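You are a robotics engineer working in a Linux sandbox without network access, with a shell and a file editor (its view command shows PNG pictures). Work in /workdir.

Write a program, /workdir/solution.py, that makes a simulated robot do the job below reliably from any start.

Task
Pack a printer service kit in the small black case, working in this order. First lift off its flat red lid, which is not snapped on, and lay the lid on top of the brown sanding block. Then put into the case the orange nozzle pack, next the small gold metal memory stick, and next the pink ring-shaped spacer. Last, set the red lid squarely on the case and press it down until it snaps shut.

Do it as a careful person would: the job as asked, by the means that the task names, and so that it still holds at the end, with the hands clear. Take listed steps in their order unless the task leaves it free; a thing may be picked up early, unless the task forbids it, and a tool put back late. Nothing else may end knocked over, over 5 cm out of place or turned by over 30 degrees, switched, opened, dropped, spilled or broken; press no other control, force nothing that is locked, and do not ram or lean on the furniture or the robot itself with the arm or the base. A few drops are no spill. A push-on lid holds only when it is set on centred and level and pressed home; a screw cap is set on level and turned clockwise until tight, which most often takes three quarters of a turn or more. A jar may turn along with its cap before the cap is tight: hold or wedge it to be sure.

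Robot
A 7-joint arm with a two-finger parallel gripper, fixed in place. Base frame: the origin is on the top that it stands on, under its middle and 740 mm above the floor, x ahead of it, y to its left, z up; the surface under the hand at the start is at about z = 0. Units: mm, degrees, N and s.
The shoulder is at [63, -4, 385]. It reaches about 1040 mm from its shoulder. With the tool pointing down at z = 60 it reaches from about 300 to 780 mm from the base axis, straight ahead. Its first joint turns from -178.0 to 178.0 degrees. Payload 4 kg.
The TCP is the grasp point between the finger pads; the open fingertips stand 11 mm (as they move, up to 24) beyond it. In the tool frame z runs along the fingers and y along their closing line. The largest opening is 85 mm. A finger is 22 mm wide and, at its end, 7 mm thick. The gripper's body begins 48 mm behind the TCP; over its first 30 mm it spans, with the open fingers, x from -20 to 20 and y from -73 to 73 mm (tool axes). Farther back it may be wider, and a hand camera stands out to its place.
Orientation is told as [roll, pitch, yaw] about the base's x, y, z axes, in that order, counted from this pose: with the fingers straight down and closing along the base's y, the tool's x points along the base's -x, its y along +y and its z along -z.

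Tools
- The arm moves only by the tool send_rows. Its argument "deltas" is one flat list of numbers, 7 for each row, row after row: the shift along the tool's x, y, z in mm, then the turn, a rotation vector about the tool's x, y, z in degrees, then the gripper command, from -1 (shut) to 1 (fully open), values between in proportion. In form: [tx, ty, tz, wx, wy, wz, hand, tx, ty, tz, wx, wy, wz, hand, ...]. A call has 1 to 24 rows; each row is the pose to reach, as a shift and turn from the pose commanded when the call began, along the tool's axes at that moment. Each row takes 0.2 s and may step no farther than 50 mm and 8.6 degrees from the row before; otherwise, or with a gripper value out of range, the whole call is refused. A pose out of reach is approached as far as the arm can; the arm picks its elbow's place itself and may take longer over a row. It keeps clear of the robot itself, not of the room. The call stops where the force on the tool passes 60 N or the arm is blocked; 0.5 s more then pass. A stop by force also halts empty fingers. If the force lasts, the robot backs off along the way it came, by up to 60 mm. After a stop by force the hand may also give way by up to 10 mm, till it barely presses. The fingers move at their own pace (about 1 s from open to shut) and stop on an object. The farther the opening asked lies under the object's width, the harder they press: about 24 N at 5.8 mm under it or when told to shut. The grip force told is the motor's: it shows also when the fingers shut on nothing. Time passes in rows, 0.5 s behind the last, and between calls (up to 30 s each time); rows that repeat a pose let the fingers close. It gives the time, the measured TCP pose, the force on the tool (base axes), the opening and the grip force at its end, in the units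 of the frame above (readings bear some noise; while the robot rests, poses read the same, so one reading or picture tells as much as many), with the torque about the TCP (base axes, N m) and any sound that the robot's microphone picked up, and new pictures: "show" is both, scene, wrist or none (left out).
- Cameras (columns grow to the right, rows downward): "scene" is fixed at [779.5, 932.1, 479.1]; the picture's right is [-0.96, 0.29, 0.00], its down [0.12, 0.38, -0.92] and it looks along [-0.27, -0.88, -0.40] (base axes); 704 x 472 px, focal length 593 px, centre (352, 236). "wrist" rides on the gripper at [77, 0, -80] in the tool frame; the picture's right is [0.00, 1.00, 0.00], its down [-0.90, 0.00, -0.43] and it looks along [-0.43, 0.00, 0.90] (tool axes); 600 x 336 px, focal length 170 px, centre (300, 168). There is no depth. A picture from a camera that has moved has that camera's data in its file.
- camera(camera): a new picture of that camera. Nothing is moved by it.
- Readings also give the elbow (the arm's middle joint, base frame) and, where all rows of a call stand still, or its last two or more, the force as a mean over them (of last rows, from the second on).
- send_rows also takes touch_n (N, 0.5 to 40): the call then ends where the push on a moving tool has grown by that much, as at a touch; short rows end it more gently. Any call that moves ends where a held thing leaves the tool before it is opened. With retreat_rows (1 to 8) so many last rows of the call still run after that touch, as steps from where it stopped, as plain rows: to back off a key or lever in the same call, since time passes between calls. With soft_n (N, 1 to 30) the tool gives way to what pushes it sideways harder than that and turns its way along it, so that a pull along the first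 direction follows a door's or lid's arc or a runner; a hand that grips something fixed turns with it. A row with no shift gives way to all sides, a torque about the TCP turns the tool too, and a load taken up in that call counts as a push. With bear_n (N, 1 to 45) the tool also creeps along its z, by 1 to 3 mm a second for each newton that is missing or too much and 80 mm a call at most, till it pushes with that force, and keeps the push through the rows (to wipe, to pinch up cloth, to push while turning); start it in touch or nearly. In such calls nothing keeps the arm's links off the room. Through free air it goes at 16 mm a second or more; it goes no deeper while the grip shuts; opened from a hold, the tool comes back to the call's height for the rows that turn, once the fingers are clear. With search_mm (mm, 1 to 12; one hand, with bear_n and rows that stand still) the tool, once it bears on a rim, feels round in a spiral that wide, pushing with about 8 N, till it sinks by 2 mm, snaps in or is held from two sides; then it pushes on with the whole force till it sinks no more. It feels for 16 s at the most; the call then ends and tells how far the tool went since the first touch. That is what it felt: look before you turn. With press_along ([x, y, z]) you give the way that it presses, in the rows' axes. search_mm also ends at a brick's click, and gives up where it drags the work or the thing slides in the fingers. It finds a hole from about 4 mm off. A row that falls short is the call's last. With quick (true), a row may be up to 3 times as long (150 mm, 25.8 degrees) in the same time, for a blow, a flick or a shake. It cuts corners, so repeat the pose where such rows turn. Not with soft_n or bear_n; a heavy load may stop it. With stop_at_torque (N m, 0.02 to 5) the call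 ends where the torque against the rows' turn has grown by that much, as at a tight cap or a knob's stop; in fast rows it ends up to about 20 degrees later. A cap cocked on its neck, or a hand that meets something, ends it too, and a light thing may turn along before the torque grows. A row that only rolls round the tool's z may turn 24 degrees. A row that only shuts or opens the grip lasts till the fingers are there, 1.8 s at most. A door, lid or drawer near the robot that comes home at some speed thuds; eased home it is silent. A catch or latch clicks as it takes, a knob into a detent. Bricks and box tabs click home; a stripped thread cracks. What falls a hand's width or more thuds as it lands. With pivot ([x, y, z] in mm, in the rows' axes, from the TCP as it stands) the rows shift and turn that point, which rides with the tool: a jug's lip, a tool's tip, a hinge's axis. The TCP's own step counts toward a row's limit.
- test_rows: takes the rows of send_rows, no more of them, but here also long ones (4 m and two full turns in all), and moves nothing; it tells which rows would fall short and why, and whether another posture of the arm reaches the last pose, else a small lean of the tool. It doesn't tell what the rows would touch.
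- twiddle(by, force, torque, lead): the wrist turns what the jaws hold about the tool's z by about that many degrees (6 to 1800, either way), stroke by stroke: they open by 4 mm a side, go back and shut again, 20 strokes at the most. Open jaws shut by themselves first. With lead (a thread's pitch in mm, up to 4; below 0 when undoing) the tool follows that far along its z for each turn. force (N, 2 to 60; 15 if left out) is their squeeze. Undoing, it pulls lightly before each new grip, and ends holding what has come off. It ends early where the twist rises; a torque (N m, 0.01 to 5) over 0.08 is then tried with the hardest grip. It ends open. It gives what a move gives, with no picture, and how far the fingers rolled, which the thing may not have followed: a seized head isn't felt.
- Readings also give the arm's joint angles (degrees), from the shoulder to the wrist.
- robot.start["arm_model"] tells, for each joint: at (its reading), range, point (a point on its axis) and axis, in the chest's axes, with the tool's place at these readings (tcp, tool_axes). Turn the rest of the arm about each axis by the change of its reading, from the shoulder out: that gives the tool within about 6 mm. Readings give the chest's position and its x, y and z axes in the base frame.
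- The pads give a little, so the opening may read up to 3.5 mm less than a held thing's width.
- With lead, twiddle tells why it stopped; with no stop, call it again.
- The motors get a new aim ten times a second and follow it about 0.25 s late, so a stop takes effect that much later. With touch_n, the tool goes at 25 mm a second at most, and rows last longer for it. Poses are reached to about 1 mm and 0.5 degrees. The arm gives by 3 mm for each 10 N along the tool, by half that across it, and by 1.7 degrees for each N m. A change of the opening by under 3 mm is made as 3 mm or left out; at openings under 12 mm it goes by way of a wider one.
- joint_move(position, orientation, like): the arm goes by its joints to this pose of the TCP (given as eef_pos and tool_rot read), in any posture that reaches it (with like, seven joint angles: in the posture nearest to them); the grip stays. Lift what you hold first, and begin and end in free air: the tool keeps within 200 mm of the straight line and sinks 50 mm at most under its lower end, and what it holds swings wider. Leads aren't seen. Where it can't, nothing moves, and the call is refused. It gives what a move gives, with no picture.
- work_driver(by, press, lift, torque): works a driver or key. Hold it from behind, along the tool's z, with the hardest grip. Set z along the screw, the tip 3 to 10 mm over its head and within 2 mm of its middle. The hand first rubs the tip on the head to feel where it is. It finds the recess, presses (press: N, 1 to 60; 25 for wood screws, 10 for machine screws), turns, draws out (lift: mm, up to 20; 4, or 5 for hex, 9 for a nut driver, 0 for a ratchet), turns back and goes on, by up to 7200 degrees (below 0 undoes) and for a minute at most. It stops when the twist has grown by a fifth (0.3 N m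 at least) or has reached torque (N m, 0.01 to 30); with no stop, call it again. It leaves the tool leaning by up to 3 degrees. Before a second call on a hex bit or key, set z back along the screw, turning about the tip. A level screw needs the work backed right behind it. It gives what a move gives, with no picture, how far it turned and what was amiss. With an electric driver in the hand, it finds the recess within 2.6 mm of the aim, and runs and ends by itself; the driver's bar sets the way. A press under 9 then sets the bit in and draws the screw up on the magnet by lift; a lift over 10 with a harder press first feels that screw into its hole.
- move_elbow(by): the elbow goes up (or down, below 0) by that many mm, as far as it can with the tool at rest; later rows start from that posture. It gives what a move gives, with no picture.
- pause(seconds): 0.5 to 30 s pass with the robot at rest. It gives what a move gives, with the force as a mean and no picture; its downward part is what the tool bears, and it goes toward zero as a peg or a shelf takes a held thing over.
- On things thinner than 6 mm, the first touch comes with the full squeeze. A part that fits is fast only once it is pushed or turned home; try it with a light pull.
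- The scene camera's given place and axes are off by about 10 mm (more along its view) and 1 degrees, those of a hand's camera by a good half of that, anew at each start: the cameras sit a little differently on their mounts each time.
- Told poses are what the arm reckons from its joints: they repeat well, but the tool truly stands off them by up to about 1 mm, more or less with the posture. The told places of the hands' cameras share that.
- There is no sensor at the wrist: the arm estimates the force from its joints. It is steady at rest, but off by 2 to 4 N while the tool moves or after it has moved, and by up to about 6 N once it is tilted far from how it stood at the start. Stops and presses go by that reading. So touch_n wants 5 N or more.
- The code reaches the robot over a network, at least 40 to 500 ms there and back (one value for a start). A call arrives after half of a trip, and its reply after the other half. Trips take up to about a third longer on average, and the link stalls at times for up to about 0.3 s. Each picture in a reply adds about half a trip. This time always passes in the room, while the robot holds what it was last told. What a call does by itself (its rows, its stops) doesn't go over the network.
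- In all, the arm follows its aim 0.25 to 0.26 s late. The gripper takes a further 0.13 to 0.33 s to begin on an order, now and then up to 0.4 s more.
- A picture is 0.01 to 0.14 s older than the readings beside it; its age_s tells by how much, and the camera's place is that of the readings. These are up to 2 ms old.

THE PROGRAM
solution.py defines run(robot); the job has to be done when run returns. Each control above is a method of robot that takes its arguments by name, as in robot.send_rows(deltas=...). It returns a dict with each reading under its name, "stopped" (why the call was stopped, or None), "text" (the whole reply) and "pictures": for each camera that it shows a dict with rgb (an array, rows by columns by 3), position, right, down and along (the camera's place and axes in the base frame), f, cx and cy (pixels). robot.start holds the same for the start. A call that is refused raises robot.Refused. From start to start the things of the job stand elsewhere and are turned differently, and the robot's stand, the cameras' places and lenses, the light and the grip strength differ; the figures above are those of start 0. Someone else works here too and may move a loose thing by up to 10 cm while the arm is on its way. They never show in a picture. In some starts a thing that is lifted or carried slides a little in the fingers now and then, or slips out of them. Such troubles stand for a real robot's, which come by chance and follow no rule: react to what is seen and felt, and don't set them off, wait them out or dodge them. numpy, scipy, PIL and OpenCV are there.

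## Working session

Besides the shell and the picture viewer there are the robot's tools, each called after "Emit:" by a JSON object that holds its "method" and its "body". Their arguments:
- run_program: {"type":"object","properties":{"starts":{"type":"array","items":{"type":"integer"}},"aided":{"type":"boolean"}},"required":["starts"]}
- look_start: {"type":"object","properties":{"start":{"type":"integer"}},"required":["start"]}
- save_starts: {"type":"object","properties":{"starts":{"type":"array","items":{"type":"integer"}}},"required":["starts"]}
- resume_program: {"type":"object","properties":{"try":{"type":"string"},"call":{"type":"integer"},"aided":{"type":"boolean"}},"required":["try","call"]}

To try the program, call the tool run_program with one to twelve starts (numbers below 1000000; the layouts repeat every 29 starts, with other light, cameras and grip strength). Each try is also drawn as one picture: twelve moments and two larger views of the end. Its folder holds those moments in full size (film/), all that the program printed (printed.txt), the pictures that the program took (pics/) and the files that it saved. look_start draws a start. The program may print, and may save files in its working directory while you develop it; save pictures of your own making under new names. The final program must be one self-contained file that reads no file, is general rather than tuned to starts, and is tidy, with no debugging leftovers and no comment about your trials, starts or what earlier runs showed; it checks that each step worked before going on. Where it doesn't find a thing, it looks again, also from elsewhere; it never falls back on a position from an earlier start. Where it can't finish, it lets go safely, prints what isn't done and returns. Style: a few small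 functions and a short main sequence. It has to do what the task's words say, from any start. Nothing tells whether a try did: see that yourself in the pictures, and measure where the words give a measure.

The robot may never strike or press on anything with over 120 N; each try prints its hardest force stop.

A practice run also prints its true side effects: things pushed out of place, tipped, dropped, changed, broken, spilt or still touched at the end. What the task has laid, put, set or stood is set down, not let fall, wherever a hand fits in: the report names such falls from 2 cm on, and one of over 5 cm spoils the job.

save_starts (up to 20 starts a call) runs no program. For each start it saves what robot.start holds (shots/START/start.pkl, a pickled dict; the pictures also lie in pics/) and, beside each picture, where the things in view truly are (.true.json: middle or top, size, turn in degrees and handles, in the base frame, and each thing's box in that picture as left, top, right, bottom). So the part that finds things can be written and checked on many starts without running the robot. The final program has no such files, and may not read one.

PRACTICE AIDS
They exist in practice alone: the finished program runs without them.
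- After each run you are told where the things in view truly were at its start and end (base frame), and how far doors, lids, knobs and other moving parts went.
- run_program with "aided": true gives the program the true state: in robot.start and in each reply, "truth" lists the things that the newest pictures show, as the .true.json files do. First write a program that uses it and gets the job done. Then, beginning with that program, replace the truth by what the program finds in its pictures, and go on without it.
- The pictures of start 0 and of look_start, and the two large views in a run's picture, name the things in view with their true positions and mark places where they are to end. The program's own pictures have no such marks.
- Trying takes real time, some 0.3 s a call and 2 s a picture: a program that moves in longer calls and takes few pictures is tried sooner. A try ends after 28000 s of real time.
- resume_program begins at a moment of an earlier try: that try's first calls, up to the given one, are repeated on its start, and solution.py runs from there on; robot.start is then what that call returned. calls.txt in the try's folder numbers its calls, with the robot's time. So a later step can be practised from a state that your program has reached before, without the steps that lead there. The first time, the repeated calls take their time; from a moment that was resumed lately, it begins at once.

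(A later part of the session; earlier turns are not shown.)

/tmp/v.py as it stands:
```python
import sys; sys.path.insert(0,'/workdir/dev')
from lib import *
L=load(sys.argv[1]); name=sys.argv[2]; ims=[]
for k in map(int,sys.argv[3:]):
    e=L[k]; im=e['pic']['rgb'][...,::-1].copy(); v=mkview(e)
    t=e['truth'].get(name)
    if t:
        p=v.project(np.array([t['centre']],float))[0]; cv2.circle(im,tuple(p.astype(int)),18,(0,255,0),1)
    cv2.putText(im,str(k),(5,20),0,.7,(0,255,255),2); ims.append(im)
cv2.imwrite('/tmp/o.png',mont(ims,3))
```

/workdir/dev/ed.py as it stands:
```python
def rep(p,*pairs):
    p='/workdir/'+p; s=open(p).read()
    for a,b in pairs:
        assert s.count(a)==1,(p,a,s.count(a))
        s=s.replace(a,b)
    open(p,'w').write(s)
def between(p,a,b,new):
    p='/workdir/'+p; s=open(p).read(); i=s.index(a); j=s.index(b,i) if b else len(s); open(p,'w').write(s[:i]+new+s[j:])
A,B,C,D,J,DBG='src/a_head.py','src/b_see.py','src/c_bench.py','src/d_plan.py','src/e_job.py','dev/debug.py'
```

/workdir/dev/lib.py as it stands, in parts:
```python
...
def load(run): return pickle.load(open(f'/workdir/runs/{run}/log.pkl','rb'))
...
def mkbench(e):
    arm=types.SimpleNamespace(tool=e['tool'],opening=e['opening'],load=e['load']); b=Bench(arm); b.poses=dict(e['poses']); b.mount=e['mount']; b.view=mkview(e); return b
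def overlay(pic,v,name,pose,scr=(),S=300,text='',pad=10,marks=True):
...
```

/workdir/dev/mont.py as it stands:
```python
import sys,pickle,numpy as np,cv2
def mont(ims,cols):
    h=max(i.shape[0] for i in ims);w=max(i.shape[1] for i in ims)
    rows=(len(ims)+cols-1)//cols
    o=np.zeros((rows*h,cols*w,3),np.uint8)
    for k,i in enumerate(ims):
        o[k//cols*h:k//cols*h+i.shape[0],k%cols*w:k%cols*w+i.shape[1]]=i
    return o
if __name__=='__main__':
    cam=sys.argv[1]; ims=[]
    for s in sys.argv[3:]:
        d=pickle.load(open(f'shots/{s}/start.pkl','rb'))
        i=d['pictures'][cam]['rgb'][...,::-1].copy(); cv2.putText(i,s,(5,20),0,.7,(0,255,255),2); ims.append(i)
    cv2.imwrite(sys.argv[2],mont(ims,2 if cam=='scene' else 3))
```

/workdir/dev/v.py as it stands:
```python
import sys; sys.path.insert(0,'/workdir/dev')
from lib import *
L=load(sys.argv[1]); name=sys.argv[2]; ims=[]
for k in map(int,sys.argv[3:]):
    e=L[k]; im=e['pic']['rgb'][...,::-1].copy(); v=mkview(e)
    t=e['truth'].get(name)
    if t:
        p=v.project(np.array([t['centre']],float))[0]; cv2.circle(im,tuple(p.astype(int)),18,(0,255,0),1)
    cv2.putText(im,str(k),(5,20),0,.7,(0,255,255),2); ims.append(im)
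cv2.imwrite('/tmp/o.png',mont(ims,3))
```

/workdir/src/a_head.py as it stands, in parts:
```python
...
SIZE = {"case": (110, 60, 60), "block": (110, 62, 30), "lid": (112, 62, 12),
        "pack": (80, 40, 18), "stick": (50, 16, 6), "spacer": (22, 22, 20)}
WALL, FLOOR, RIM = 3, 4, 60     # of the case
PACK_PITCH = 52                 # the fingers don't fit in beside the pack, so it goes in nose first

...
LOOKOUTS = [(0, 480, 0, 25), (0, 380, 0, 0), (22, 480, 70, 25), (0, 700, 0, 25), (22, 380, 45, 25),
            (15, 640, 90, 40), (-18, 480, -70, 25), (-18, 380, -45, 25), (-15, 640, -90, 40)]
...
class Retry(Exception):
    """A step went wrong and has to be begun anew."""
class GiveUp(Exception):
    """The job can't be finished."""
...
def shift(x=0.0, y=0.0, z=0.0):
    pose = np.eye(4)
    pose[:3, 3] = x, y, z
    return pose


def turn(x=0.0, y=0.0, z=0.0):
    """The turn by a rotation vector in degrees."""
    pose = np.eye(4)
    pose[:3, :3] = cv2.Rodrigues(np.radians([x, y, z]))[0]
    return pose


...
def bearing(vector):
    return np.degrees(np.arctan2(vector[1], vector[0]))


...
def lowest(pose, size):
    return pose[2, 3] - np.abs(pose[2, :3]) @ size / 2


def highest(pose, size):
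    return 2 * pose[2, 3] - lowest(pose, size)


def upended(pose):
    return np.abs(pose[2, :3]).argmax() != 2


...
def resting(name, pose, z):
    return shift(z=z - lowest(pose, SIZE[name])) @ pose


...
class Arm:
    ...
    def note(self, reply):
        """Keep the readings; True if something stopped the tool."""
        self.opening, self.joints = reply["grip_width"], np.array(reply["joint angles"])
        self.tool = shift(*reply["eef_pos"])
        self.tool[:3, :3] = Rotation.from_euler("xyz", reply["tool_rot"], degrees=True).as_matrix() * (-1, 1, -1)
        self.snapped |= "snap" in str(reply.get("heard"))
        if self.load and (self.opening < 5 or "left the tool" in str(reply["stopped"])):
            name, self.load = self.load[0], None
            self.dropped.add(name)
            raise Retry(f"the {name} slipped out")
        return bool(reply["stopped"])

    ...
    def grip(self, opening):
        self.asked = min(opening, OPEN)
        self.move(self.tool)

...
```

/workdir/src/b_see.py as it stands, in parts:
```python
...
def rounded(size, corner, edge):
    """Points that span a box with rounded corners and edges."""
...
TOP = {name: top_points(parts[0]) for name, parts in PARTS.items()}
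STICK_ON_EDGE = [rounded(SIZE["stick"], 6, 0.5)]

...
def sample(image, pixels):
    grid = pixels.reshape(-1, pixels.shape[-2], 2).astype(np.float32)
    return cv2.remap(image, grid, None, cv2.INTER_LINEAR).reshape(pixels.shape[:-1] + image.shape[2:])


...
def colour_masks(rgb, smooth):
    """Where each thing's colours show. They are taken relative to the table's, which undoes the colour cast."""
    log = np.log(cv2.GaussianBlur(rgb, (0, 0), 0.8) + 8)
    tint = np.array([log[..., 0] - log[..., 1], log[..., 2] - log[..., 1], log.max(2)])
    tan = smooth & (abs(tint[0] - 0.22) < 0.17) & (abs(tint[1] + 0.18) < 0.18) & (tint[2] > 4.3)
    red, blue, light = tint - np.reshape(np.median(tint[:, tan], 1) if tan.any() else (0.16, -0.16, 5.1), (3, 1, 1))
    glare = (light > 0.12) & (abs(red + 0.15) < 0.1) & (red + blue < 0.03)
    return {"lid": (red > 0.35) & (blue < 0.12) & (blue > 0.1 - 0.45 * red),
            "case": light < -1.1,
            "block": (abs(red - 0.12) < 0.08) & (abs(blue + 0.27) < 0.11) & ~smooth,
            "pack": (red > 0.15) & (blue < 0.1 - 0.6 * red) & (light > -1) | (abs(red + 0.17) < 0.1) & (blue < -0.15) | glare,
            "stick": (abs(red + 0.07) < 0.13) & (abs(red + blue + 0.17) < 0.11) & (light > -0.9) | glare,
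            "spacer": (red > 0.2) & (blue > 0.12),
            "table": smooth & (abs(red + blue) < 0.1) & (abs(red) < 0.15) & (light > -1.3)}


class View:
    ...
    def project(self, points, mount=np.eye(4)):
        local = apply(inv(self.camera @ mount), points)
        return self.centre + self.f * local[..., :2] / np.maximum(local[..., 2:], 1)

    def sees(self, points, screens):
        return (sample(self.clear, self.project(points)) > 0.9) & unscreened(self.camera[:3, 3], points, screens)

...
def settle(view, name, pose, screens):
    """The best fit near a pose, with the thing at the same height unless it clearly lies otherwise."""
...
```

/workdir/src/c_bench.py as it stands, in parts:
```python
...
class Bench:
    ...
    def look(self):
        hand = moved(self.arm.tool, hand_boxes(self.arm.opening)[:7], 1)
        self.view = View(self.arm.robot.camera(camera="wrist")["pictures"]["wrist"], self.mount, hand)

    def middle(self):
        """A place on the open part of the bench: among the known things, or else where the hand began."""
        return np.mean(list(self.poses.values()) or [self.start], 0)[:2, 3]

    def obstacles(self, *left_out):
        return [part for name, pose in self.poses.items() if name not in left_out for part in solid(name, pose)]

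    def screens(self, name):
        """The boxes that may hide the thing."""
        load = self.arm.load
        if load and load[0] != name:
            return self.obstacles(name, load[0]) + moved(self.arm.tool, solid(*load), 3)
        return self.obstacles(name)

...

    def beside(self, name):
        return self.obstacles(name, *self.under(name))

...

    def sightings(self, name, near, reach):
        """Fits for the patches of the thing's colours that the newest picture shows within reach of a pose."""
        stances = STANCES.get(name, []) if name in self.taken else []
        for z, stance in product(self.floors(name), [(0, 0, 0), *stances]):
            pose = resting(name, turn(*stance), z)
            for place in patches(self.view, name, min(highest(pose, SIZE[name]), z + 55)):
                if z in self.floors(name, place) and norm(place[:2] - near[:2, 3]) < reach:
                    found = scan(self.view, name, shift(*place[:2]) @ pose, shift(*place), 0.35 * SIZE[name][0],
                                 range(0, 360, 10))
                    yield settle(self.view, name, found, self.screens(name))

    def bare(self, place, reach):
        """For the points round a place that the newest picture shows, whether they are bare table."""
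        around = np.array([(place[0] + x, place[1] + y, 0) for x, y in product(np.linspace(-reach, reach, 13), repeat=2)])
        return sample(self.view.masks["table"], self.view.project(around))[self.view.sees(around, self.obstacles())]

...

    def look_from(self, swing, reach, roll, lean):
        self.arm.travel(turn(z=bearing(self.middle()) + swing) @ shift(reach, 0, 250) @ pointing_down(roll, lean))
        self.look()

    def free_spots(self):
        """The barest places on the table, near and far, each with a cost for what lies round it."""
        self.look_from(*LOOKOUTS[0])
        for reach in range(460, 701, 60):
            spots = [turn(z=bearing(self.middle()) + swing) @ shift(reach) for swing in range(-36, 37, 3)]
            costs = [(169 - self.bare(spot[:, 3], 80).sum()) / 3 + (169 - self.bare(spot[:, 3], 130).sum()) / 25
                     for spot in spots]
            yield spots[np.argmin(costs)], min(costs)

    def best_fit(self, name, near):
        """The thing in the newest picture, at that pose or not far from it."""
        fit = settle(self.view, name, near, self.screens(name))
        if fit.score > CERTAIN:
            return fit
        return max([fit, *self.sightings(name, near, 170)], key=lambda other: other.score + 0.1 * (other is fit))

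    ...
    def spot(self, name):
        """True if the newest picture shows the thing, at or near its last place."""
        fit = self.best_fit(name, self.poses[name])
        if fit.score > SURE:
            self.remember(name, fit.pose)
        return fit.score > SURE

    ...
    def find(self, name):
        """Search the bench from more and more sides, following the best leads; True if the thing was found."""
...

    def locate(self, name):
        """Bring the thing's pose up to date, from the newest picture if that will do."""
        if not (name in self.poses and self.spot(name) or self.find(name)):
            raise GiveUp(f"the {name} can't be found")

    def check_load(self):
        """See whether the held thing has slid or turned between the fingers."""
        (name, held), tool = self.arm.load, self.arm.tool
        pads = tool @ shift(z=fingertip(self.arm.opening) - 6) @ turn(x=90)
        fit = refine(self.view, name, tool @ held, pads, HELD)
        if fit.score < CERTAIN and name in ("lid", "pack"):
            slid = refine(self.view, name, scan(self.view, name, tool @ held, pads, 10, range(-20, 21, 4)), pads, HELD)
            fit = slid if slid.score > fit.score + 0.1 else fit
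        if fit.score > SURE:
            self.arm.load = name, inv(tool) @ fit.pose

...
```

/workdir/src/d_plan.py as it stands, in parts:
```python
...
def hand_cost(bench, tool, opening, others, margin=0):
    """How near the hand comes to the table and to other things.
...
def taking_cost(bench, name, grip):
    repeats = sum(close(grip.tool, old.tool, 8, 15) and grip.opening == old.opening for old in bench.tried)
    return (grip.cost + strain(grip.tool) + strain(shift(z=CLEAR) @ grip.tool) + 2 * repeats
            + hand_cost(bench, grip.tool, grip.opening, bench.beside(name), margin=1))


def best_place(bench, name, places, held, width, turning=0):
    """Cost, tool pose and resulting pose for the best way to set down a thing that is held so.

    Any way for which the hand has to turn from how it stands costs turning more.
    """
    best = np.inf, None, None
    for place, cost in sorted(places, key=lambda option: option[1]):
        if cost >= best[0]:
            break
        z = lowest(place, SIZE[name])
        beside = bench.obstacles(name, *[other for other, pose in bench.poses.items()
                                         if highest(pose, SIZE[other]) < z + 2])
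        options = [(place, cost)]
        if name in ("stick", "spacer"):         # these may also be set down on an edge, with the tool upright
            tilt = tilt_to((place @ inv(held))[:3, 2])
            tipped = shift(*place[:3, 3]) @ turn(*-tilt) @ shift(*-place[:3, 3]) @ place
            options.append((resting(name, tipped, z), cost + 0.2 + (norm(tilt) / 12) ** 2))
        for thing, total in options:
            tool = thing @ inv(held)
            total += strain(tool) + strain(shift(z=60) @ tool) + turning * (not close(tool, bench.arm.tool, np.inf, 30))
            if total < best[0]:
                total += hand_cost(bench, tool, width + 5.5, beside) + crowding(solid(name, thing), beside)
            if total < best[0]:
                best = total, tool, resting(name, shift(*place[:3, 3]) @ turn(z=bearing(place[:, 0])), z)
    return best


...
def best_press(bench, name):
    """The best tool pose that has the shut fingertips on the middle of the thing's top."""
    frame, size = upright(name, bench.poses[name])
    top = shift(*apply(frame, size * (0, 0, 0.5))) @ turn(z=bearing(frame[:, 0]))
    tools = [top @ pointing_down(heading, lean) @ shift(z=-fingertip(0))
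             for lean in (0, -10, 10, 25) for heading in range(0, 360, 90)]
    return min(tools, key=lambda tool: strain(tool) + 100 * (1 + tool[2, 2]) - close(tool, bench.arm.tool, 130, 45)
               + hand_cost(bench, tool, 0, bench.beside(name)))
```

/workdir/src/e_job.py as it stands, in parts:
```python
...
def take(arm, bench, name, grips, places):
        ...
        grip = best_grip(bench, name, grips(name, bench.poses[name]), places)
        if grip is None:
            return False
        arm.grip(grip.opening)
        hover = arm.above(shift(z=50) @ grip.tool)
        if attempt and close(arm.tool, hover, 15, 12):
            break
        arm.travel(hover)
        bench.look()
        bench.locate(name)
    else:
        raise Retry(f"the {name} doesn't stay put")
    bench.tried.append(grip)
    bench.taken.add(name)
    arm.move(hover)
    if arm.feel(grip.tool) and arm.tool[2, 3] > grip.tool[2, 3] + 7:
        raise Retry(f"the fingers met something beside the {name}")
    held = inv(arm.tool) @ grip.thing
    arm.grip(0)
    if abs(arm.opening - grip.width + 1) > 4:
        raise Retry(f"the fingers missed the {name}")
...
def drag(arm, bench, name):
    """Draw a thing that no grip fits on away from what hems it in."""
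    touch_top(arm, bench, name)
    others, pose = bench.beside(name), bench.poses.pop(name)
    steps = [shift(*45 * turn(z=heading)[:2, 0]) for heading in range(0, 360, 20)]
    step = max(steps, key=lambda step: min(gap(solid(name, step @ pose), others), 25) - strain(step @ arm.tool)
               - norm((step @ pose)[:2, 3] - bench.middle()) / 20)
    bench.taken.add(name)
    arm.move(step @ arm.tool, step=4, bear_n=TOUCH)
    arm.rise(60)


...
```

```bash
cd /workdir; sed -n '/^19[0-9] /,/^33[0-9] /p' runs/023_start72/events.txt | cut -c1-150 | grep -v joint_move
```

```text
pic 33 wrist
194 fit stick 0.74 [132.0, 310.0, 3.0] moved 1
194 grip stick (np.int64(16), np.int64(36), 0.0, array([132., 310.,  25.]), 0)
196 #96 send_rows [132.8, 310.2, 107.8] [76, 36, 0, 131, 1, 13, 3] w36.5/0.0 F[-1.2, 1.7, -1.9] None None
197 #97 send_rows [131.8, 310.0, 107.7] [76, 36, 0, 132, 2, 12, 3] w36.5/0.0 F[-0.5, -0.4, -1.4] None None
202 #98 send_rows [132.2, 309.3, 25.9] [77, 51, 0, 130, 2, -1, 3] w36.5/0.1 F[-1.7, 1.1, 0.3] None None
204 #99 send_rows [132.2, 309.4, 26.1] [77, 51, 0, 130, 2, -1, 3] w16.0/21.0 F[-1.7, 1.3, 0.3] None None
206 #100 send_rows [131.8, 309.4, 121.3] [76, 34, -1, 131, 2, 16, 3] w16.0/21.2 F[-2.7, -0.5, -2.2] None None
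209 heard thud
209 RETRY the stick slipped out
210 #102 send_rows [279.2, 325.9, 114.3] [56, 39, 0, 117, 1, 24, -27] w8.0/0.0 F[-0.9, 0.1, -0.6] None None
pic 34 wrist
pic 35 wrist
216 fit stick 0.72 [378.0, 216.0, 30.0] moved 163
pic 36 wrist
219 fit stick 0.77 [408.0, 219.0, 68.0] moved 48
219 confirm stick [261. 327.   3.] True pic 36
219 grip stick None
pic 37 wrist
223 grip stick (np.int64(50), np.int64(70), 4.0, array([405., 212.,  87.]), 30)
237 #110 send_rows [432.9, 206.1, 250.2] [31, 16, 1, 129, 11, 10, -15] w70.4/0.1 F[-0.9, -1.6, -1.2] None None
pic 38 wrist
241 fit stick 0.8 [360.0, 190.0, 12.0] moved 79
241 grip stick (np.int64(50), np.int64(70), 2.6, array([360., 192.,  30.]), 10)
250 #113 send_rows [405.0, 212.0, 136.8] [12, 38, -1, 135, 67, -26, -12] w70.4/0.1 F[-1.8, 0.2, -0.9] None None
pic 39 wrist
256 fit stick 0.75 [378.0, 215.0, 30.0] moved 36
256 grip stick (np.int64(50), np.int64(70), 2.6, array([379., 217.,  48.]), 10)
265 #117 send_rows [360.3, 192.1, 103.0] [38, 41, -1, 118, 16, 29, 33] w70.4/0.2 F[-0.9, -0.7, -0.4] None None
pic 40 wrist
267 fit stick 0.82 [261.0, 326.0, 3.0] moved 164
267 grip stick (np.int64(16), np.int64(36), 0.0, array([261., 326.,  25.]), 0)
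270 #120 send_rows [379.0, 217.3, 102.7] [39, 44, 1, 110, 8, 35, 24] w36.5/0.0 F[-2.4, 0.8, 0.2] None None
271 #121 send_rows [378.7, 217.4, 110.4] [39, 43, 0, 110, 8, 36, 24] w36.5/0.0 F[-2.3, 1.1, -0.4] None None
pic 41 wrist
274 fit stick 0.57 [262.0, 327.0, 3.0] moved 1
274 grip stick (np.int64(16), np.int64(36), 0.0, array([262., 327.,  25.]), 0)
277 #124 send_rows [261.1, 326.2, 108.0] [59, 39, 1, 119, -1, 21, -24] w36.5/0.1 F[-0.5, -1.4, -0.9] None None
278 #125 send_rows [261.6, 327.0, 107.9] [59, 40, 1, 118, -2, 22, -24] w36.5/0.1 F[-1.6, 1.3, -2.1] None None
283 #126 send_rows [261.6, 326.9, 25.4] [58, 52, 0, 118, -2, 10, -24] w36.5/0.0 F[-3.0, -0.2, 0.2] None None
285 #127 send_rows [261.7, 326.9, 25.6] [58, 52, 0, 118, -2, 10, -24] w16.0/20.7 F[-2.9, -0.2, 0.3] None None
287 #128 send_rows [261.4, 326.9, 120.7] [59, 38, 1, 119, -1, 24, -24] w16.0/21.0 F[-1.1, 0.3, -2.1] None None
291 #130 send_rows [527.7, 362.2, 110.3] [37, 56, -1, 74, 2, 50, -4] w16.0/21.3 F[-1.5, 1.4, -1.0] None None
296 #131 send_rows [527.5, 361.7, 25.6] [37, 64, -1, 73, 2, 42, -4] w16.0/20.1 F[-1.7, -0.2, 0.1] stopped in row 23: the force on the tool changed by 
298 #132 send_rows [527.7, 361.4, 25.6] [36, 64, -2, 74, 2, 42, -4] w22.1/0.0 F[-1.8, 0.5, 0.4] None None
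300 #133 send_rows [527.5, 361.6, 45.9] [36, 62, -2, 74, 2, 44, -4] w22.1/0.1 F[-1.0, 0.6, -1.6] None None
302 #134 send_rows [527.9, 361.4, 109.3] [36, 56, -2, 74, 2, 50, -4] w22.1/0.1 F[-0.6, 0.9, -0.4] None None
302 LAID stick True [528. 361. 109.] [36. 56. -2. 74.  2. 50. -4.]
302 RETRY the stick had to be moved first
303 #135 send_rows [527.9, 361.4, 108.9] [36, 56, -2, 74, 2, 50, -4] w30.1/0.1 F[-0.5, 0.8, -0.5] None None
pic 42 wrist
pic 43 wrist
306 fit stick 0.64 [528.0, 362.0, 3.0] moved 1
pic 44 wrist
309 fit stick 0.68 [527.0, 362.0, 3.0] moved 1
309 confirm stick [527. 362.   3.] True pic 44
309 grip stick (np.int64(16), np.int64(36), 0.0, array([527., 362.,  25.]), 0)
312 #141 send_rows [514.7, 336.3, 119.5] [32, 47, -1, 95, -14, 26, 14] w36.0/0.0 F[0.3, -0.7, -0.2] None None
pic 45 wrist
314 fit stick 0.66 [527.0, 362.0, 3.0] moved 0
314 grip stick (np.int64(16), np.int64(36), 0.0, array([527., 362.,  25.]), 0)
316 #144 send_rows [526.8, 362.1, 108.3] [38, 56, 0, 74, 0, 50, -3] w36.0/0.0 F[-1.9, 0.4, -1.4] None None
317 #145 send_rows [527.8, 362.3, 108.4] [37, 56, -1, 73, 1, 50, -2] w36.0/0.1 F[-1.7, -1.0, -1.0] None None
322 #146 send_rows [527.1, 362.1, 24.3] [37, 64, -1, 73, 1, 42, -3] w36.0/0.1 F[-1.5, -0.1, -0.9] None None
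324 #147 send_rows [527.2, 362.1, 24.7] [37, 64, -1, 73, 1, 42, -3] w16.0/20.7 F[-1.3, -0.2, -0.9] None None
326 #148 send_rows [526.7, 362.1, 119.6] [37, 55, -1, 74, 1, 51, -3] w16.0/21.1 F[-1.4, 0.0, -2.6] None None
```

```bash
cd /workdir/dev; python3 v.py 023_start55 pack 32 33 37; cp /tmp/o.png /tmp/a.png; python3 v.py 023_start72 stick 35 36 38; python3 -c "
import cv2,numpy as np
cv2.imwrite('/tmp/o.png',np.vstack([cv2.imread('/tmp/a.png'),cv2.imread('/tmp/o.png')]))"
```

```text
(no output)
```

View /tmp/o.png

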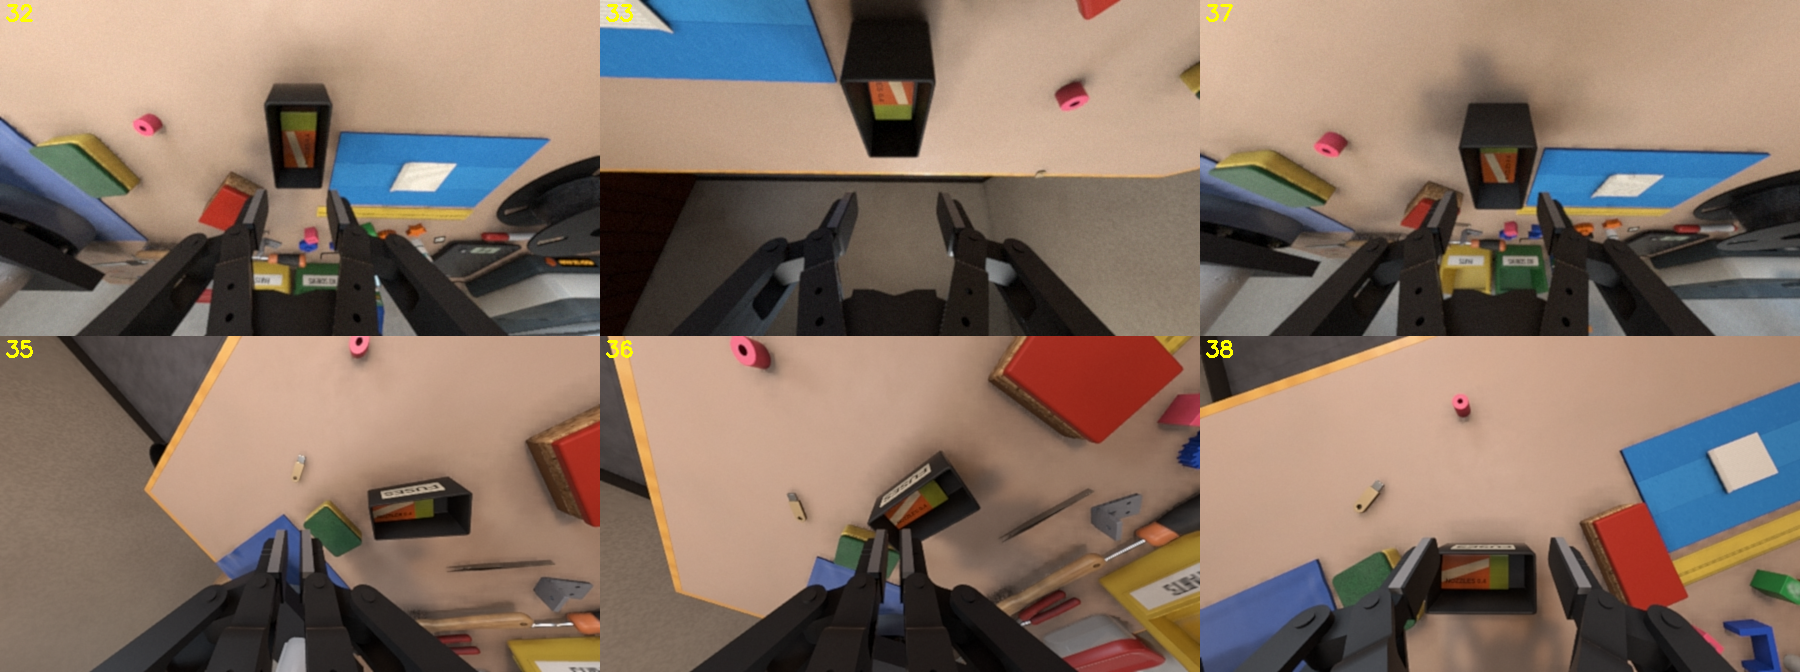

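```bash
cd /workdir/dev; cat > t2.py <<'E'
from lib import *
L=load('023_start55'); e=L[32]; b=mkbench(e); b.taken={'pack','lid'}
near=b.poses['pack']; print(near[:3,3], bearing(near[:,0]))
b.spot('case')
ims=[]
f=settle(b.view,'pack',near,b.screens('pack')); print('near',f.score,f.pose[:3,3].round())
ims.append(overlay(e['pic'],b.view,'pack',f.pose,b.screens('pack'),text=f'near {f.score:.2f}'))
for f in b.sightings('pack',near,170):
    print(round(f.score,2),f.pose[:3,3].round(),upended(f.pose)); ims.append(overlay(e['pic'],b.view,'pack',f.pose,b.screens('pack'),text=f'{f.score:.2f} z{f.pose[2,3]:.0f}'))
t=shift(552,207,13)@turn(z=-88); f=settle(b.view,'pack',t,b.screens('pack')); print('true',f.score,f.pose[:3,3].round())
ims.append(overlay(e['pic'],b.view,'pack',f.pose,b.screens('pack'),text=f'true {f.score:.2f}'))
m=cv2.resize((b.view.masks['pack'][60:210,225:375]*255).astype(np.uint8),(300,300),interpolation=0); ims.append(np.dstack([m]*3))
cv2.imwrite('/tmp/o.png',mont(ims,5))
E
python3 t2.py
```

```text
[551.54997118 233.39420678  13.        ] 91.82177028452026
near 0.4566798126716116 [552. 225.  13.]
0.13 [738. 165.  40.] True
0.5 [552. 207.  13.] False
0.24 [576. 206.  24.] True
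0.2 [553. 229.  44.] True
0.57 [546. 247.  69.] False
0.23 [564. 248.  80.] True
0.31 [546. 260. 100.] True
true 0.7004453307295337 [553. 201.  13.]
```

View /tmp/o.png

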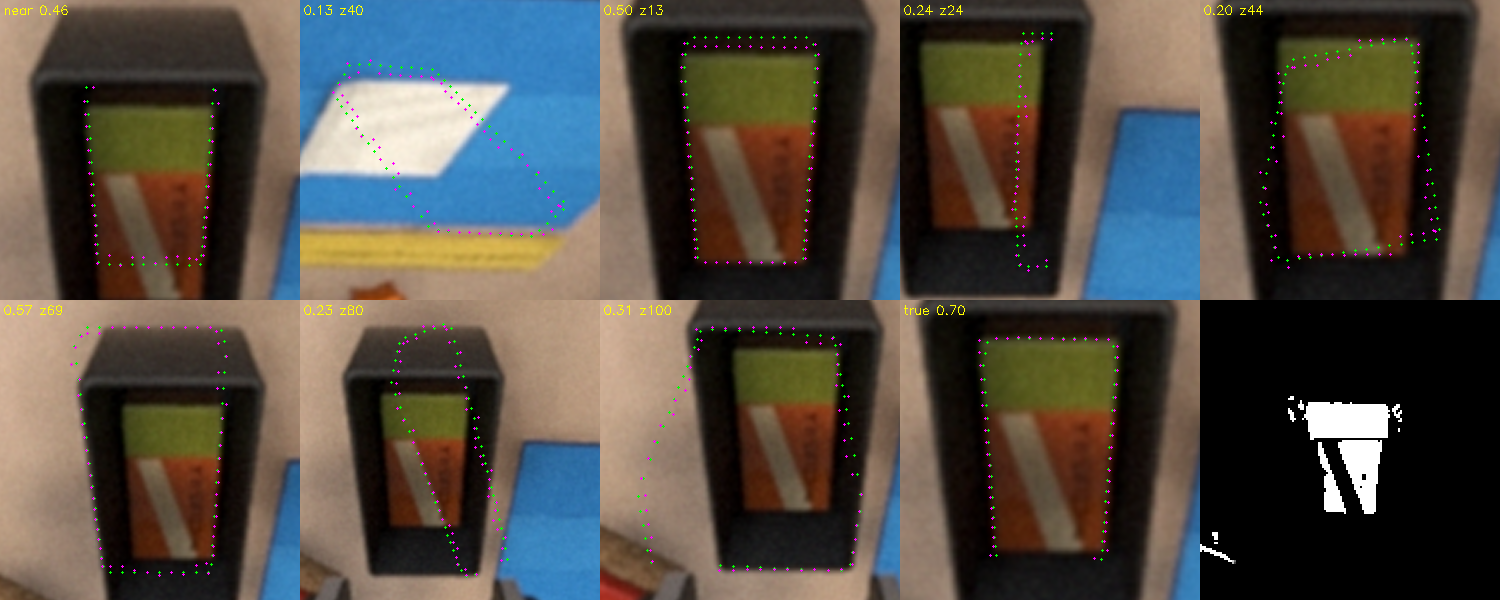

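```bash
cd /workdir/dev; python3 - <<'E'
from ed import *
between(C,'    def beside(self, name):','    def sightings(', '''    def beside(self, name, pose):
        """The boxes that stand higher than the thing's underside, when it lies so."""
        return [part for part in self.obstacles(name) if highest(*part) > lowest(pose, SIZE[name]) + 3]

    def floors(self, name, place=None):
        """The heights that the thing could lie at."""
        if "case" not in self.poses and name == "lid":
            return {RIM + 1}
        supports = self.supports(name, place)
        heights = {round(highest(self.poses[other], SIZE[other])) for other in supports if other != "case"}
        if "case" in supports:
            heights |= set(IN_OR_ON_CASE.get(name, ()))
        return heights | ({0} if place is None or not supports else set())

''')
rep(C,('''        for z, stance in product(self.floors(name), [(0, 0, 0), *stances]):
            pose = resting(name, turn(*stance), z)
''','''        for z, stance in product(self.floors(name), [(0, 0, 0), *stances]):
            if name == "stick" and any(stance) and z:       # the labels on pack and case look much like that
                continue
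            pose = resting(name, turn(*stance), z)
'''))
between(C,'    def bare(self','    def look_from(','''    def around(self, image, place, reach):
        """What an image that fits the newest picture shows for the visible points of the table round a place."""
        points = np.array([(place[0] + x, place[1] + y, 0) for x, y in product(np.linspace(-reach, reach, 13), repeat=2)])
        return sample(image, self.view.project(points))[self.view.sees(points, self.obstacles())]

    def openness(self, name, place):
        """1 where a thing of the job may well lie, down to 0 among the clutter that lines the bench."""
        bare = self.around(self.view.masks["bare"], place, 120)
        return 1 if self.supports(name, place) else min(1, 2 * bare.sum() / max(len(bare), 30))

''')
between(C,'    def free_spots(self','    def best_fit(','''    def free_spots(self):
        """The barest places on the table, near and far, each with a cost for what lies round it."""
        self.look_from(*LOOKOUTS[0])
        areas = np.float32(cv2.connectedComponents(self.view.masks["bare"].astype(np.uint8))[1])
        counts = np.bincount(self.around(areas, self.middle(), 150).astype(int), minlength=2)
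        table = np.float32(areas == 1 + counts[1:].argmax())        # the floor beyond its edge is bare too
        for reach in range(460, 701, 60):
            spots = [turn(z=bearing(self.middle()) + swing) @ shift(reach) for swing in range(-36, 37, 3)]
            costs = [sum((169 - self.around(table, spot[:, 3], size).sum()) * weight
                         for size, weight in ((50, 1), (80, 0.3), (130, 0.04))) for spot in spots]
            yield spots[np.argmin(costs)], min(costs)

''')
between(C,'    def locate(self','    def check_load(','''    def locate(self, name):
        """Bring the thing's pose up to date; False if it wasn't where the newest picture was expected to show it."""
        last = self.poses.get(name)
        if last is not None and self.spot(name) and norm((self.poses[name] - last)[:3, 3]) < 20:
            return True
        if not self.find(name):
            raise GiveUp(f"the {name} can't be found")
        return last is not None and norm((self.poses[name] - last)[:3, 3]) < 20

''')
rep(B,('''"table": smooth''','''"bare": smooth'''))
rep(A,('''PACK_PITCH = 52 ''','''IN_OR_ON_CASE = {"lid": [RIM], "pack": [FLOOR, RIM], "stick": [FLOOR], "spacer": [FLOOR]}
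PACK_PITCH = 52 '''))
rep(D,('''bench.beside(name), margin=1)''','''bench.beside(name, grip.thing), margin=1)'''),
('''        z = lowest(place, SIZE[name])
        beside = bench.obstacles(name, *[other for other, pose in bench.poses.items()
                                         if highest(pose, SIZE[other]) < z + 2])
''','''        z, beside = lowest(place, SIZE[name]), bench.beside(name, place)
'''),
('''hand_cost(bench, tool, 0, bench.beside(name)))''','''hand_cost(bench, tool, 0, bench.beside(name, bench.poses[name])))'''))
rep(J,('''    others, pose = bench.beside(name), bench.poses.pop(name)
''','''    pose = bench.poses.pop(name)
    others = bench.beside(name, pose)
'''),
('''        bench.look()
        bench.locate(name)
    else:
''','''        bench.look()
        if not bench.locate(name):
            raise Retry(f"the {name} has moved")
    else:
'''))
E
cat > t3.py <<'E'
from lib import *
import random
random.seed(1)
runs=sorted(glob.glob('/workdir/runs/023_*'))+sorted(glob.glob('/workdir/runs/019_*'))
res=[]
for r in runs:
    r=os.path.basename(r); L=load(r)
    for k,e in enumerate(L):
        P=e['poses']
        if not('pack' in P and 'case' in P and norm((P['pack']-P['case'])[:2,3])<30 and P['pack'][2,3]<20): continue
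        if 'stick' in P and norm((P['stick']-P['case'])[:2,3])<60: continue
        if e['load'] and e['load'][0]!='stick': continue
        b=mkbench(e); b.taken={'stick'}; b.poses.pop('stick',None)
        for f in b.sightings('stick',P['case'],170):
            if 'stick' in P and norm((P['stick']-f.pose)[:2,3])<30 and not upended(f.pose): continue
            if f.score>0.4: res.append((f.score,r,k,f,e,b))
res.sort(key=lambda x:-x[0]); ims=[]
for s,r,k,f,e,b in res[:24]:
    print(round(s,2),r,k,f.pose[:3,3].round(),upended(f.pose))
    ims.append(overlay(e['pic'],b.view,'stick',f.pose,text=f'{s:.2f} {r[-7:]} {k} z{f.pose[2,3]:.0f}',S=220))
cv2.imwrite('/tmp/o.png',mont(ims,8))
E
OMP_NUM_THREADS=1 timeout 560 python3 t3.py
```

```text
0.87 019_start12 47 [301. 279.   3.] False
0.87 019_start23 42 [517. 220.   3.] False
0.86 019_start12 42 [302. 278.   3.] False
0.84 019_start12 43 [302. 278.   3.] False
0.82 019_start12 45 [301. 278.   3.] False
0.8 019_start17 34 [282. 332.   3.] False
0.8 019_start23 41 [516. 220.   3.] False
0.79 019_start12 46 [301. 278.   3.] False
0.75 019_start18 35 [420. 303.   3.] False
0.75 019_start17 35 [281. 332.   3.] False
0.73 019_start23 40 [517. 219.   3.] False
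0.57 023_start72 41 [279. 209.   8.] True
0.54 019_start12 49 [338. 164.   8.] True
0.52 019_start12 50 [339. 266.   8.] True
0.51 019_start18 36 [420. 303.   3.] False
0.5 023_start60 30 [359.  91.   8.] True
0.48 019_start12 42 [432. 258.  33.] False
0.46 019_start23 39 [428. 175.   8.] True
0.46 019_start18 35 [421. 304.   8.] True
0.46 023_start60 31 [386. 220.  25.] False
0.46 019_start23 39 [388. 183.   8.] True
0.45 023_start44 32 [350. 184.   8.] True
0.44 023_start60 30 [412. 202.  25.] False
0.43 023_start44 34 [372. 178.   8.] True
```

View /tmp/o.png

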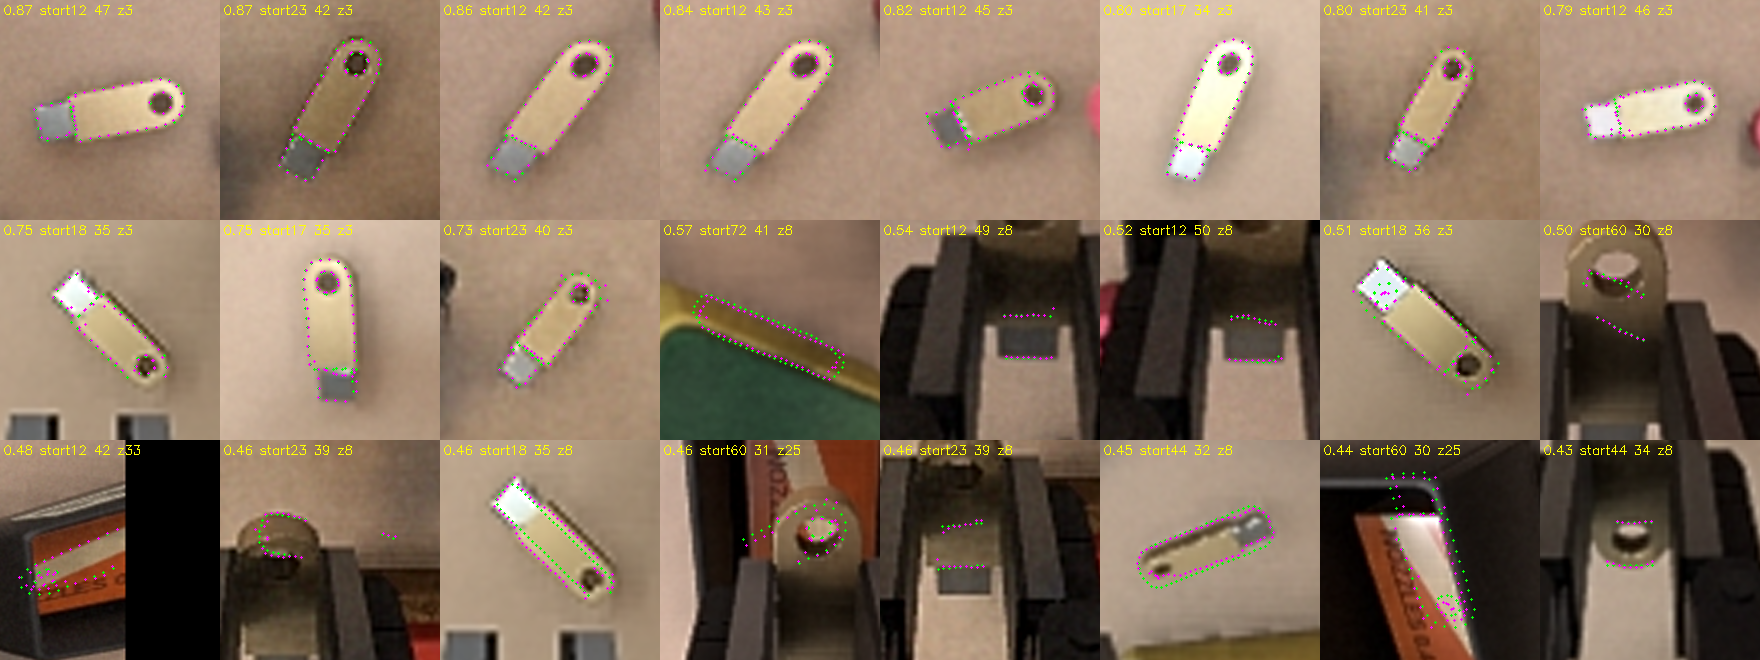

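```bash
cd /workdir/dev; cat > t4.py <<'E'
from lib import *
ims=[]
for r in sorted(glob.glob('/workdir/runs/020_*')):
    r=os.path.basename(r); L=load(r)
    for k,e in enumerate(L):
        t=e['seen'].get('stick')
        if t and 45<t.get('tilt',0)<135 and not e['load'] and t['centre'][2]<40:
            b=mkbench(e); b.taken={'stick'}; b.poses.pop('stick',None); T=shift(*t['centre'])
            fs=sorted(b.sightings('stick',T,40),key=lambda f:-f.score)
            d=norm(b.view.camera[:3,3]-t['centre'])
            print(r,k,t['centre'],t['tilt'],round(d),[(round(f.score,2),upended(f.pose)) for f in fs])
            if fs and len(ims)<16: ims.append(overlay(e['pic'],b.view,'stick',fs[0].pose,text=f'{fs[0].score:.2f} {k}',S=220))
cv2.imwrite('/tmp/o.png',mont(ims,8))
E
OMP_NUM_THREADS=1 timeout 560 python3 t4.py
```

```text
020_start22 42 [478.0, 37.0, 8.0] 90 189 [(np.float64(0.42), np.True_), (np.float64(0.37), np.False_)]
020_start22 43 [478.0, 37.0, 8.0] 90 509 [(np.float64(0.18), np.False_), (np.float64(0.13), np.True_)]
020_start22 44 [478.0, 37.0, 8.0] 90 476 [(np.float64(0.44), np.True_), (np.float64(0.1), np.False_)]
020_start22 45 [478.0, 37.0, 8.0] 90 382 [(np.float64(0.53), np.True_), (np.float64(0.27), np.False_)]
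020_start22 46 [478.0, 37.0, 8.0] 90 614 []
020_start22 47 [478.0, 37.0, 8.0] 90 500 [(np.float64(0.23), np.False_), (np.float64(0.16), np.True_)]
020_start22 48 [478.0, 37.0, 8.0] 90 322 [(np.float64(0.5), np.True_), (np.float64(0.39), np.False_)]
020_start22 49 [478.0, 37.0, 8.0] 90 217 [(np.float64(0.57), np.True_), (np.float64(0.31), np.False_)]
020_start22 50 [478.0, 37.0, 8.0] 90 386 [(np.float64(0.57), np.True_), (np.float64(0.29), np.False_)]
020_start22 51 [478.0, 37.0, 8.0] 90 473 [(np.float64(0.37), np.True_), (np.float64(0.34), np.False_)]
020_start22 52 [478.0, 37.0, 8.0] 90 625 []
020_start22 53 [478.0, 37.0, 8.0] 90 591 []
020_start22 54 [478.0, 37.0, 8.0] 90 661 []
020_start22 55 [478.0, 37.0, 8.0] 90 646 []
```

View /tmp/o.png

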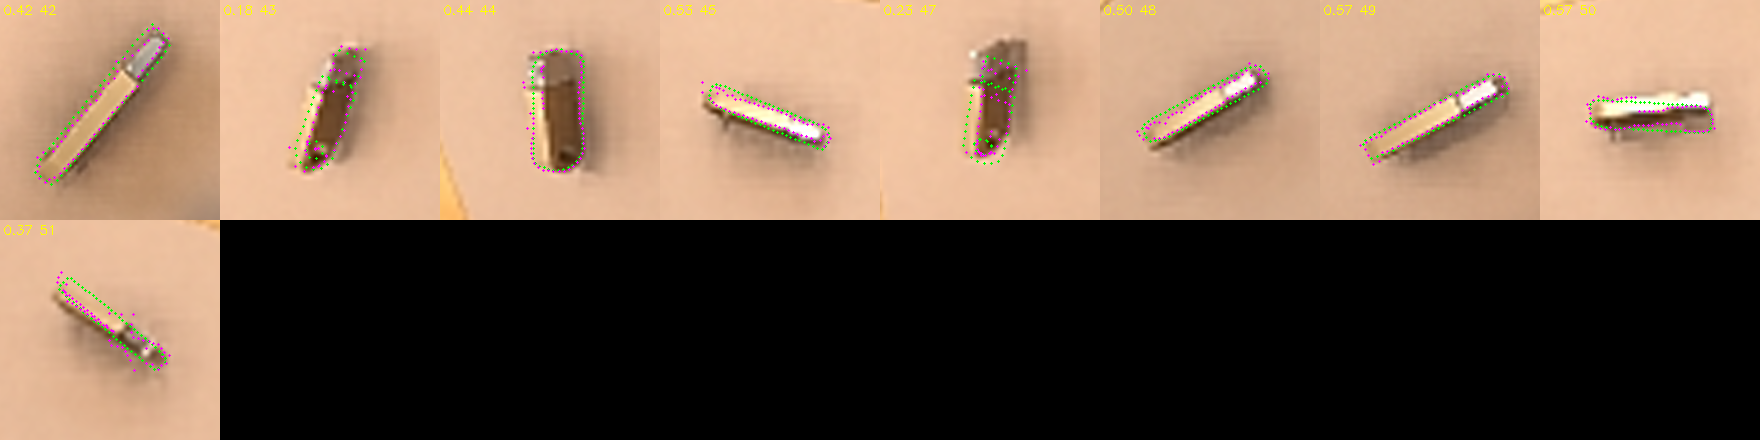

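```bash
cd /workdir/dev; for th in 6 5; do sed "s/^ims=\[\]/ims=[]; import lib; lib.STICK_ON_EDGE[:]=[np.minimum(rounded((50,16,$th),8,0.5),13), rounded((12,12,4.5),0.5,0.5)+(19,0,0)]/" t4.py > t5.py; OMP_NUM_THREADS=1 timeout 560 python3 t5.py | sed 's/np.float64//g; s/np\.//g'; cp /tmp/o.png /tmp/o$th.png; done; python3 -c "
import cv2,numpy as np
cv2.imwrite('/tmp/o.png',np.vstack([cv2.imread('/tmp/o6.png'),cv2.imread('/tmp/o5.png')]))"
```

```text
020_start22 42 [478.0, 37.0, 8.0] 90 189 [((0.5), True_), ((0.37), False_)]
020_start22 43 [478.0, 37.0, 8.0] 90 509 [((0.39), True_), ((0.18), False_)]
020_start22 44 [478.0, 37.0, 8.0] 90 476 [((0.1), False_), ((0.01), True_)]
020_start22 45 [478.0, 37.0, 8.0] 90 382 [((0.53), True_), ((0.27), False_)]
020_start22 46 [478.0, 37.0, 8.0] 90 614 []
020_start22 47 [478.0, 37.0, 8.0] 90 500 [((0.23), False_), ((0.05), True_)]
020_start22 48 [478.0, 37.0, 8.0] 90 322 [((0.54), True_), ((0.39), False_)]
020_start22 49 [478.0, 37.0, 8.0] 90 217 [((0.66), True_), ((0.31), False_)]
020_start22 50 [478.0, 37.0, 8.0] 90 386 [((0.29), False_), ((0.23), True_)]
020_start22 51 [478.0, 37.0, 8.0] 90 473 [((0.34), False_), ((0.34), True_)]
020_start22 52 [478.0, 37.0, 8.0] 90 625 []
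020_start22 53 [478.0, 37.0, 8.0] 90 591 []
020_start22 54 [478.0, 37.0, 8.0] 90 661 []
020_start22 55 [478.0, 37.0, 8.0] 90 646 []
020_start22 42 [478.0, 37.0, 8.0] 90 189 [((0.66), True_), ((0.37), False_)]
020_start22 43 [478.0, 37.0, 8.0] 90 509 [((0.31), True_), ((0.18), False_)]
020_start22 44 [478.0, 37.0, 8.0] 90 476 [((0.1), True_), ((0.1), False_)]
020_start22 45 [478.0, 37.0, 8.0] 90 382 [((0.69), True_), ((0.27), False_)]
020_start22 46 [478.0, 37.0, 8.0] 90 614 []
020_start22 47 [478.0, 37.0, 8.0] 90 500 [((0.23), False_), ((0.07), True_)]
020_start22 48 [478.0, 37.0, 8.0] 90 322 [((0.66), True_), ((0.39), False_)]
020_start22 49 [478.0, 37.0, 8.0] 90 217 [((0.71), True_), ((0.31), False_)]
020_start22 50 [478.0, 37.0, 8.0] 90 386 [((0.37), True_), ((0.29), False_)]
020_start22 51 [478.0, 37.0, 8.0] 90 473 [((0.34), False_), ((0.33), True_)]
020_start22 52 [478.0, 37.0, 8.0] 90 625 []
020_start22 53 [478.0, 37.0, 8.0] 90 591 []
020_start22 54 [478.0, 37.0, 8.0] 90 661 []
020_start22 55 [478.0, 37.0, 8.0] 90 646 []
```

View /tmp/o.png

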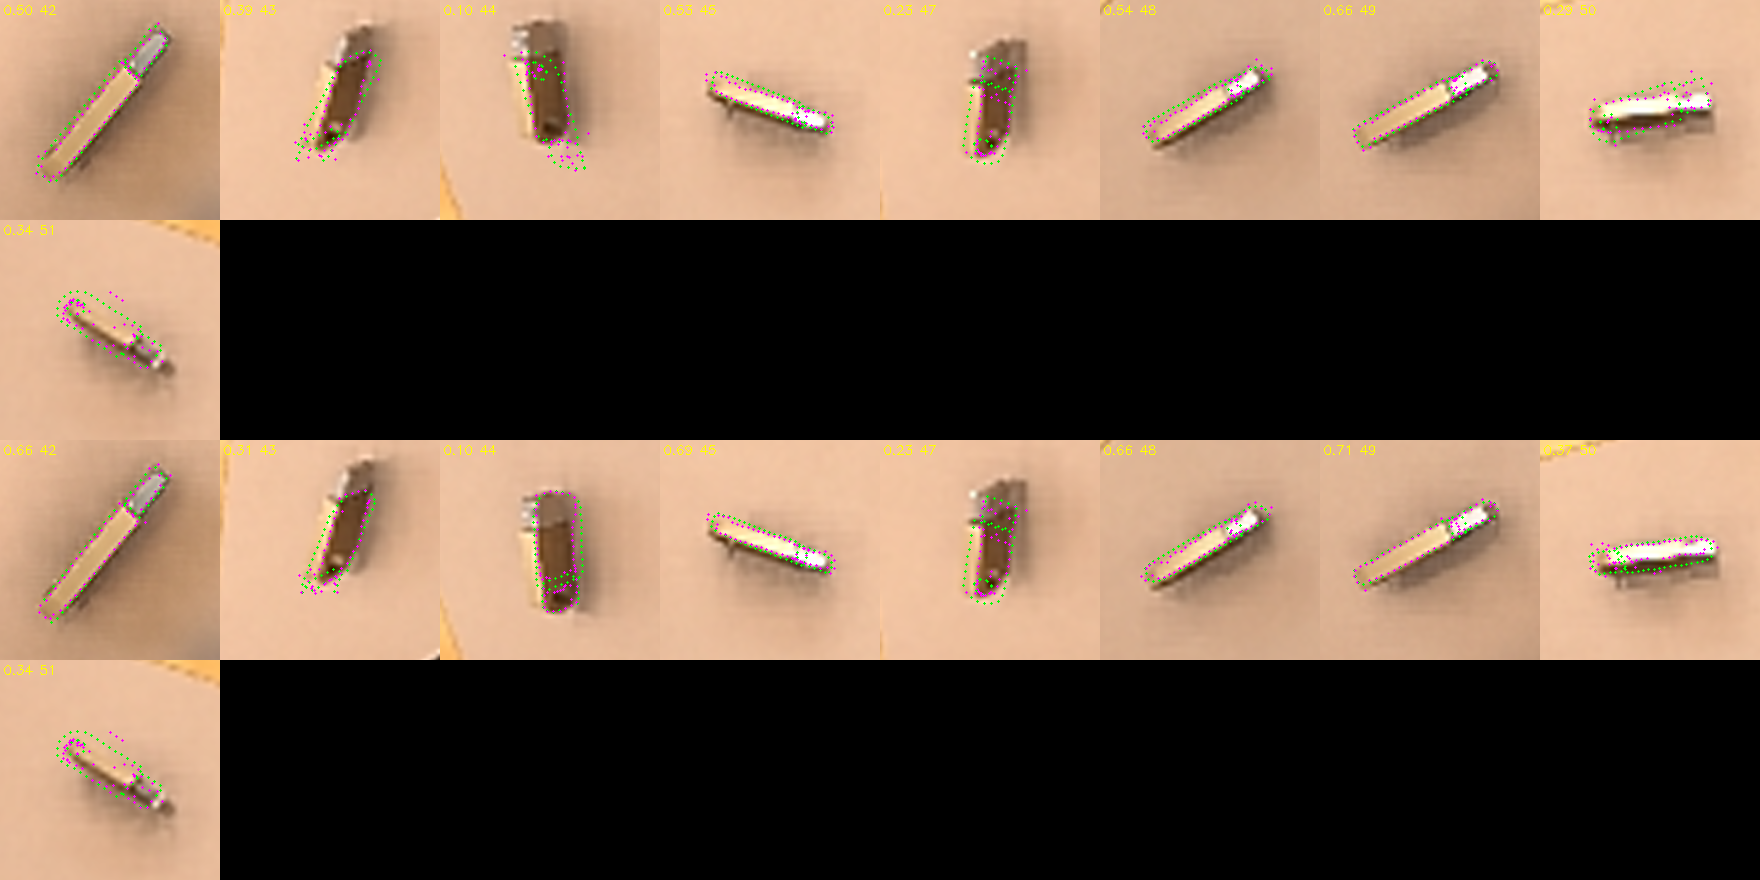

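```bash
cd /workdir/dev; python3 - <<'E'
from ed import *
rep(B,('''STICK_ON_EDGE = [rounded(SIZE["stick"], 6, 0.5)]''','''STICK_ON_EDGE = [np.minimum(rounded((50, 16, 5), 8, 0.5), 13), rounded((12, 12, 4.5), 0.5, 0.5) + (19, 0, 0)]'''))
rep(A,('self.opening < 5 or','self.opening < 3 or'))
E
sed -i "s/        if e\['load'\] and e\['load'\]\[0\]!='stick': continue/        if e['load']: continue/; s/sightings('stick',P\['case'\],170)/sightings('stick',P['case'],330)/; s/if f.score>0.4:/if f.score>0.35 and (upended(f.pose) or f.score<0.6):/" t3.py; OMP_NUM_THREADS=1 timeout 570 python3 t3.py
```

```text
0.67 019_start12 41 [228.  50.   8.] True
0.65 023_start72 35 [241. 244.   8.] True
0.62 023_start44 32 [351. 185.   8.] True
0.59 023_start44 33 [436. 472.   3.] False
0.57 019_start12 41 [226.  67.   8.] True
0.57 023_start72 36 [263. 326.   3.] False
0.56 023_start72 35 [263. 327.   3.] False
0.52 023_start72 41 [278. 214.   8.] True
0.51 023_start60 29 [283.  85.   8.] True
0.51 019_start18 36 [420. 303.   3.] False
0.5 023_start63 37 [447. 524.   8.] True
0.48 019_start12 42 [432. 258.  33.] False
0.45 023_start63 37 [292. 526.   8.] True
0.45 019_start23 40 [349. 476.   8.] True
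0.45 023_start63 34 [349. 526.   8.] True
0.44 023_start72 35 [ 416. -102.    3.] False
0.44 023_start63 37 [346. 525.   8.] True
0.42 023_start63 34 [520. 524.   8.] True
0.41 023_start72 36 [268. 326.   8.] True
0.41 023_start72 35 [376. 214.  25.] False
0.41 019_start12 43 [423. 256.  33.] False
0.41 023_start44 32 [548. 475.   3.] False
0.4 023_start63 37 [519. 523.   8.] True
0.4 023_start72 35 [285. -98.   3.] False
```

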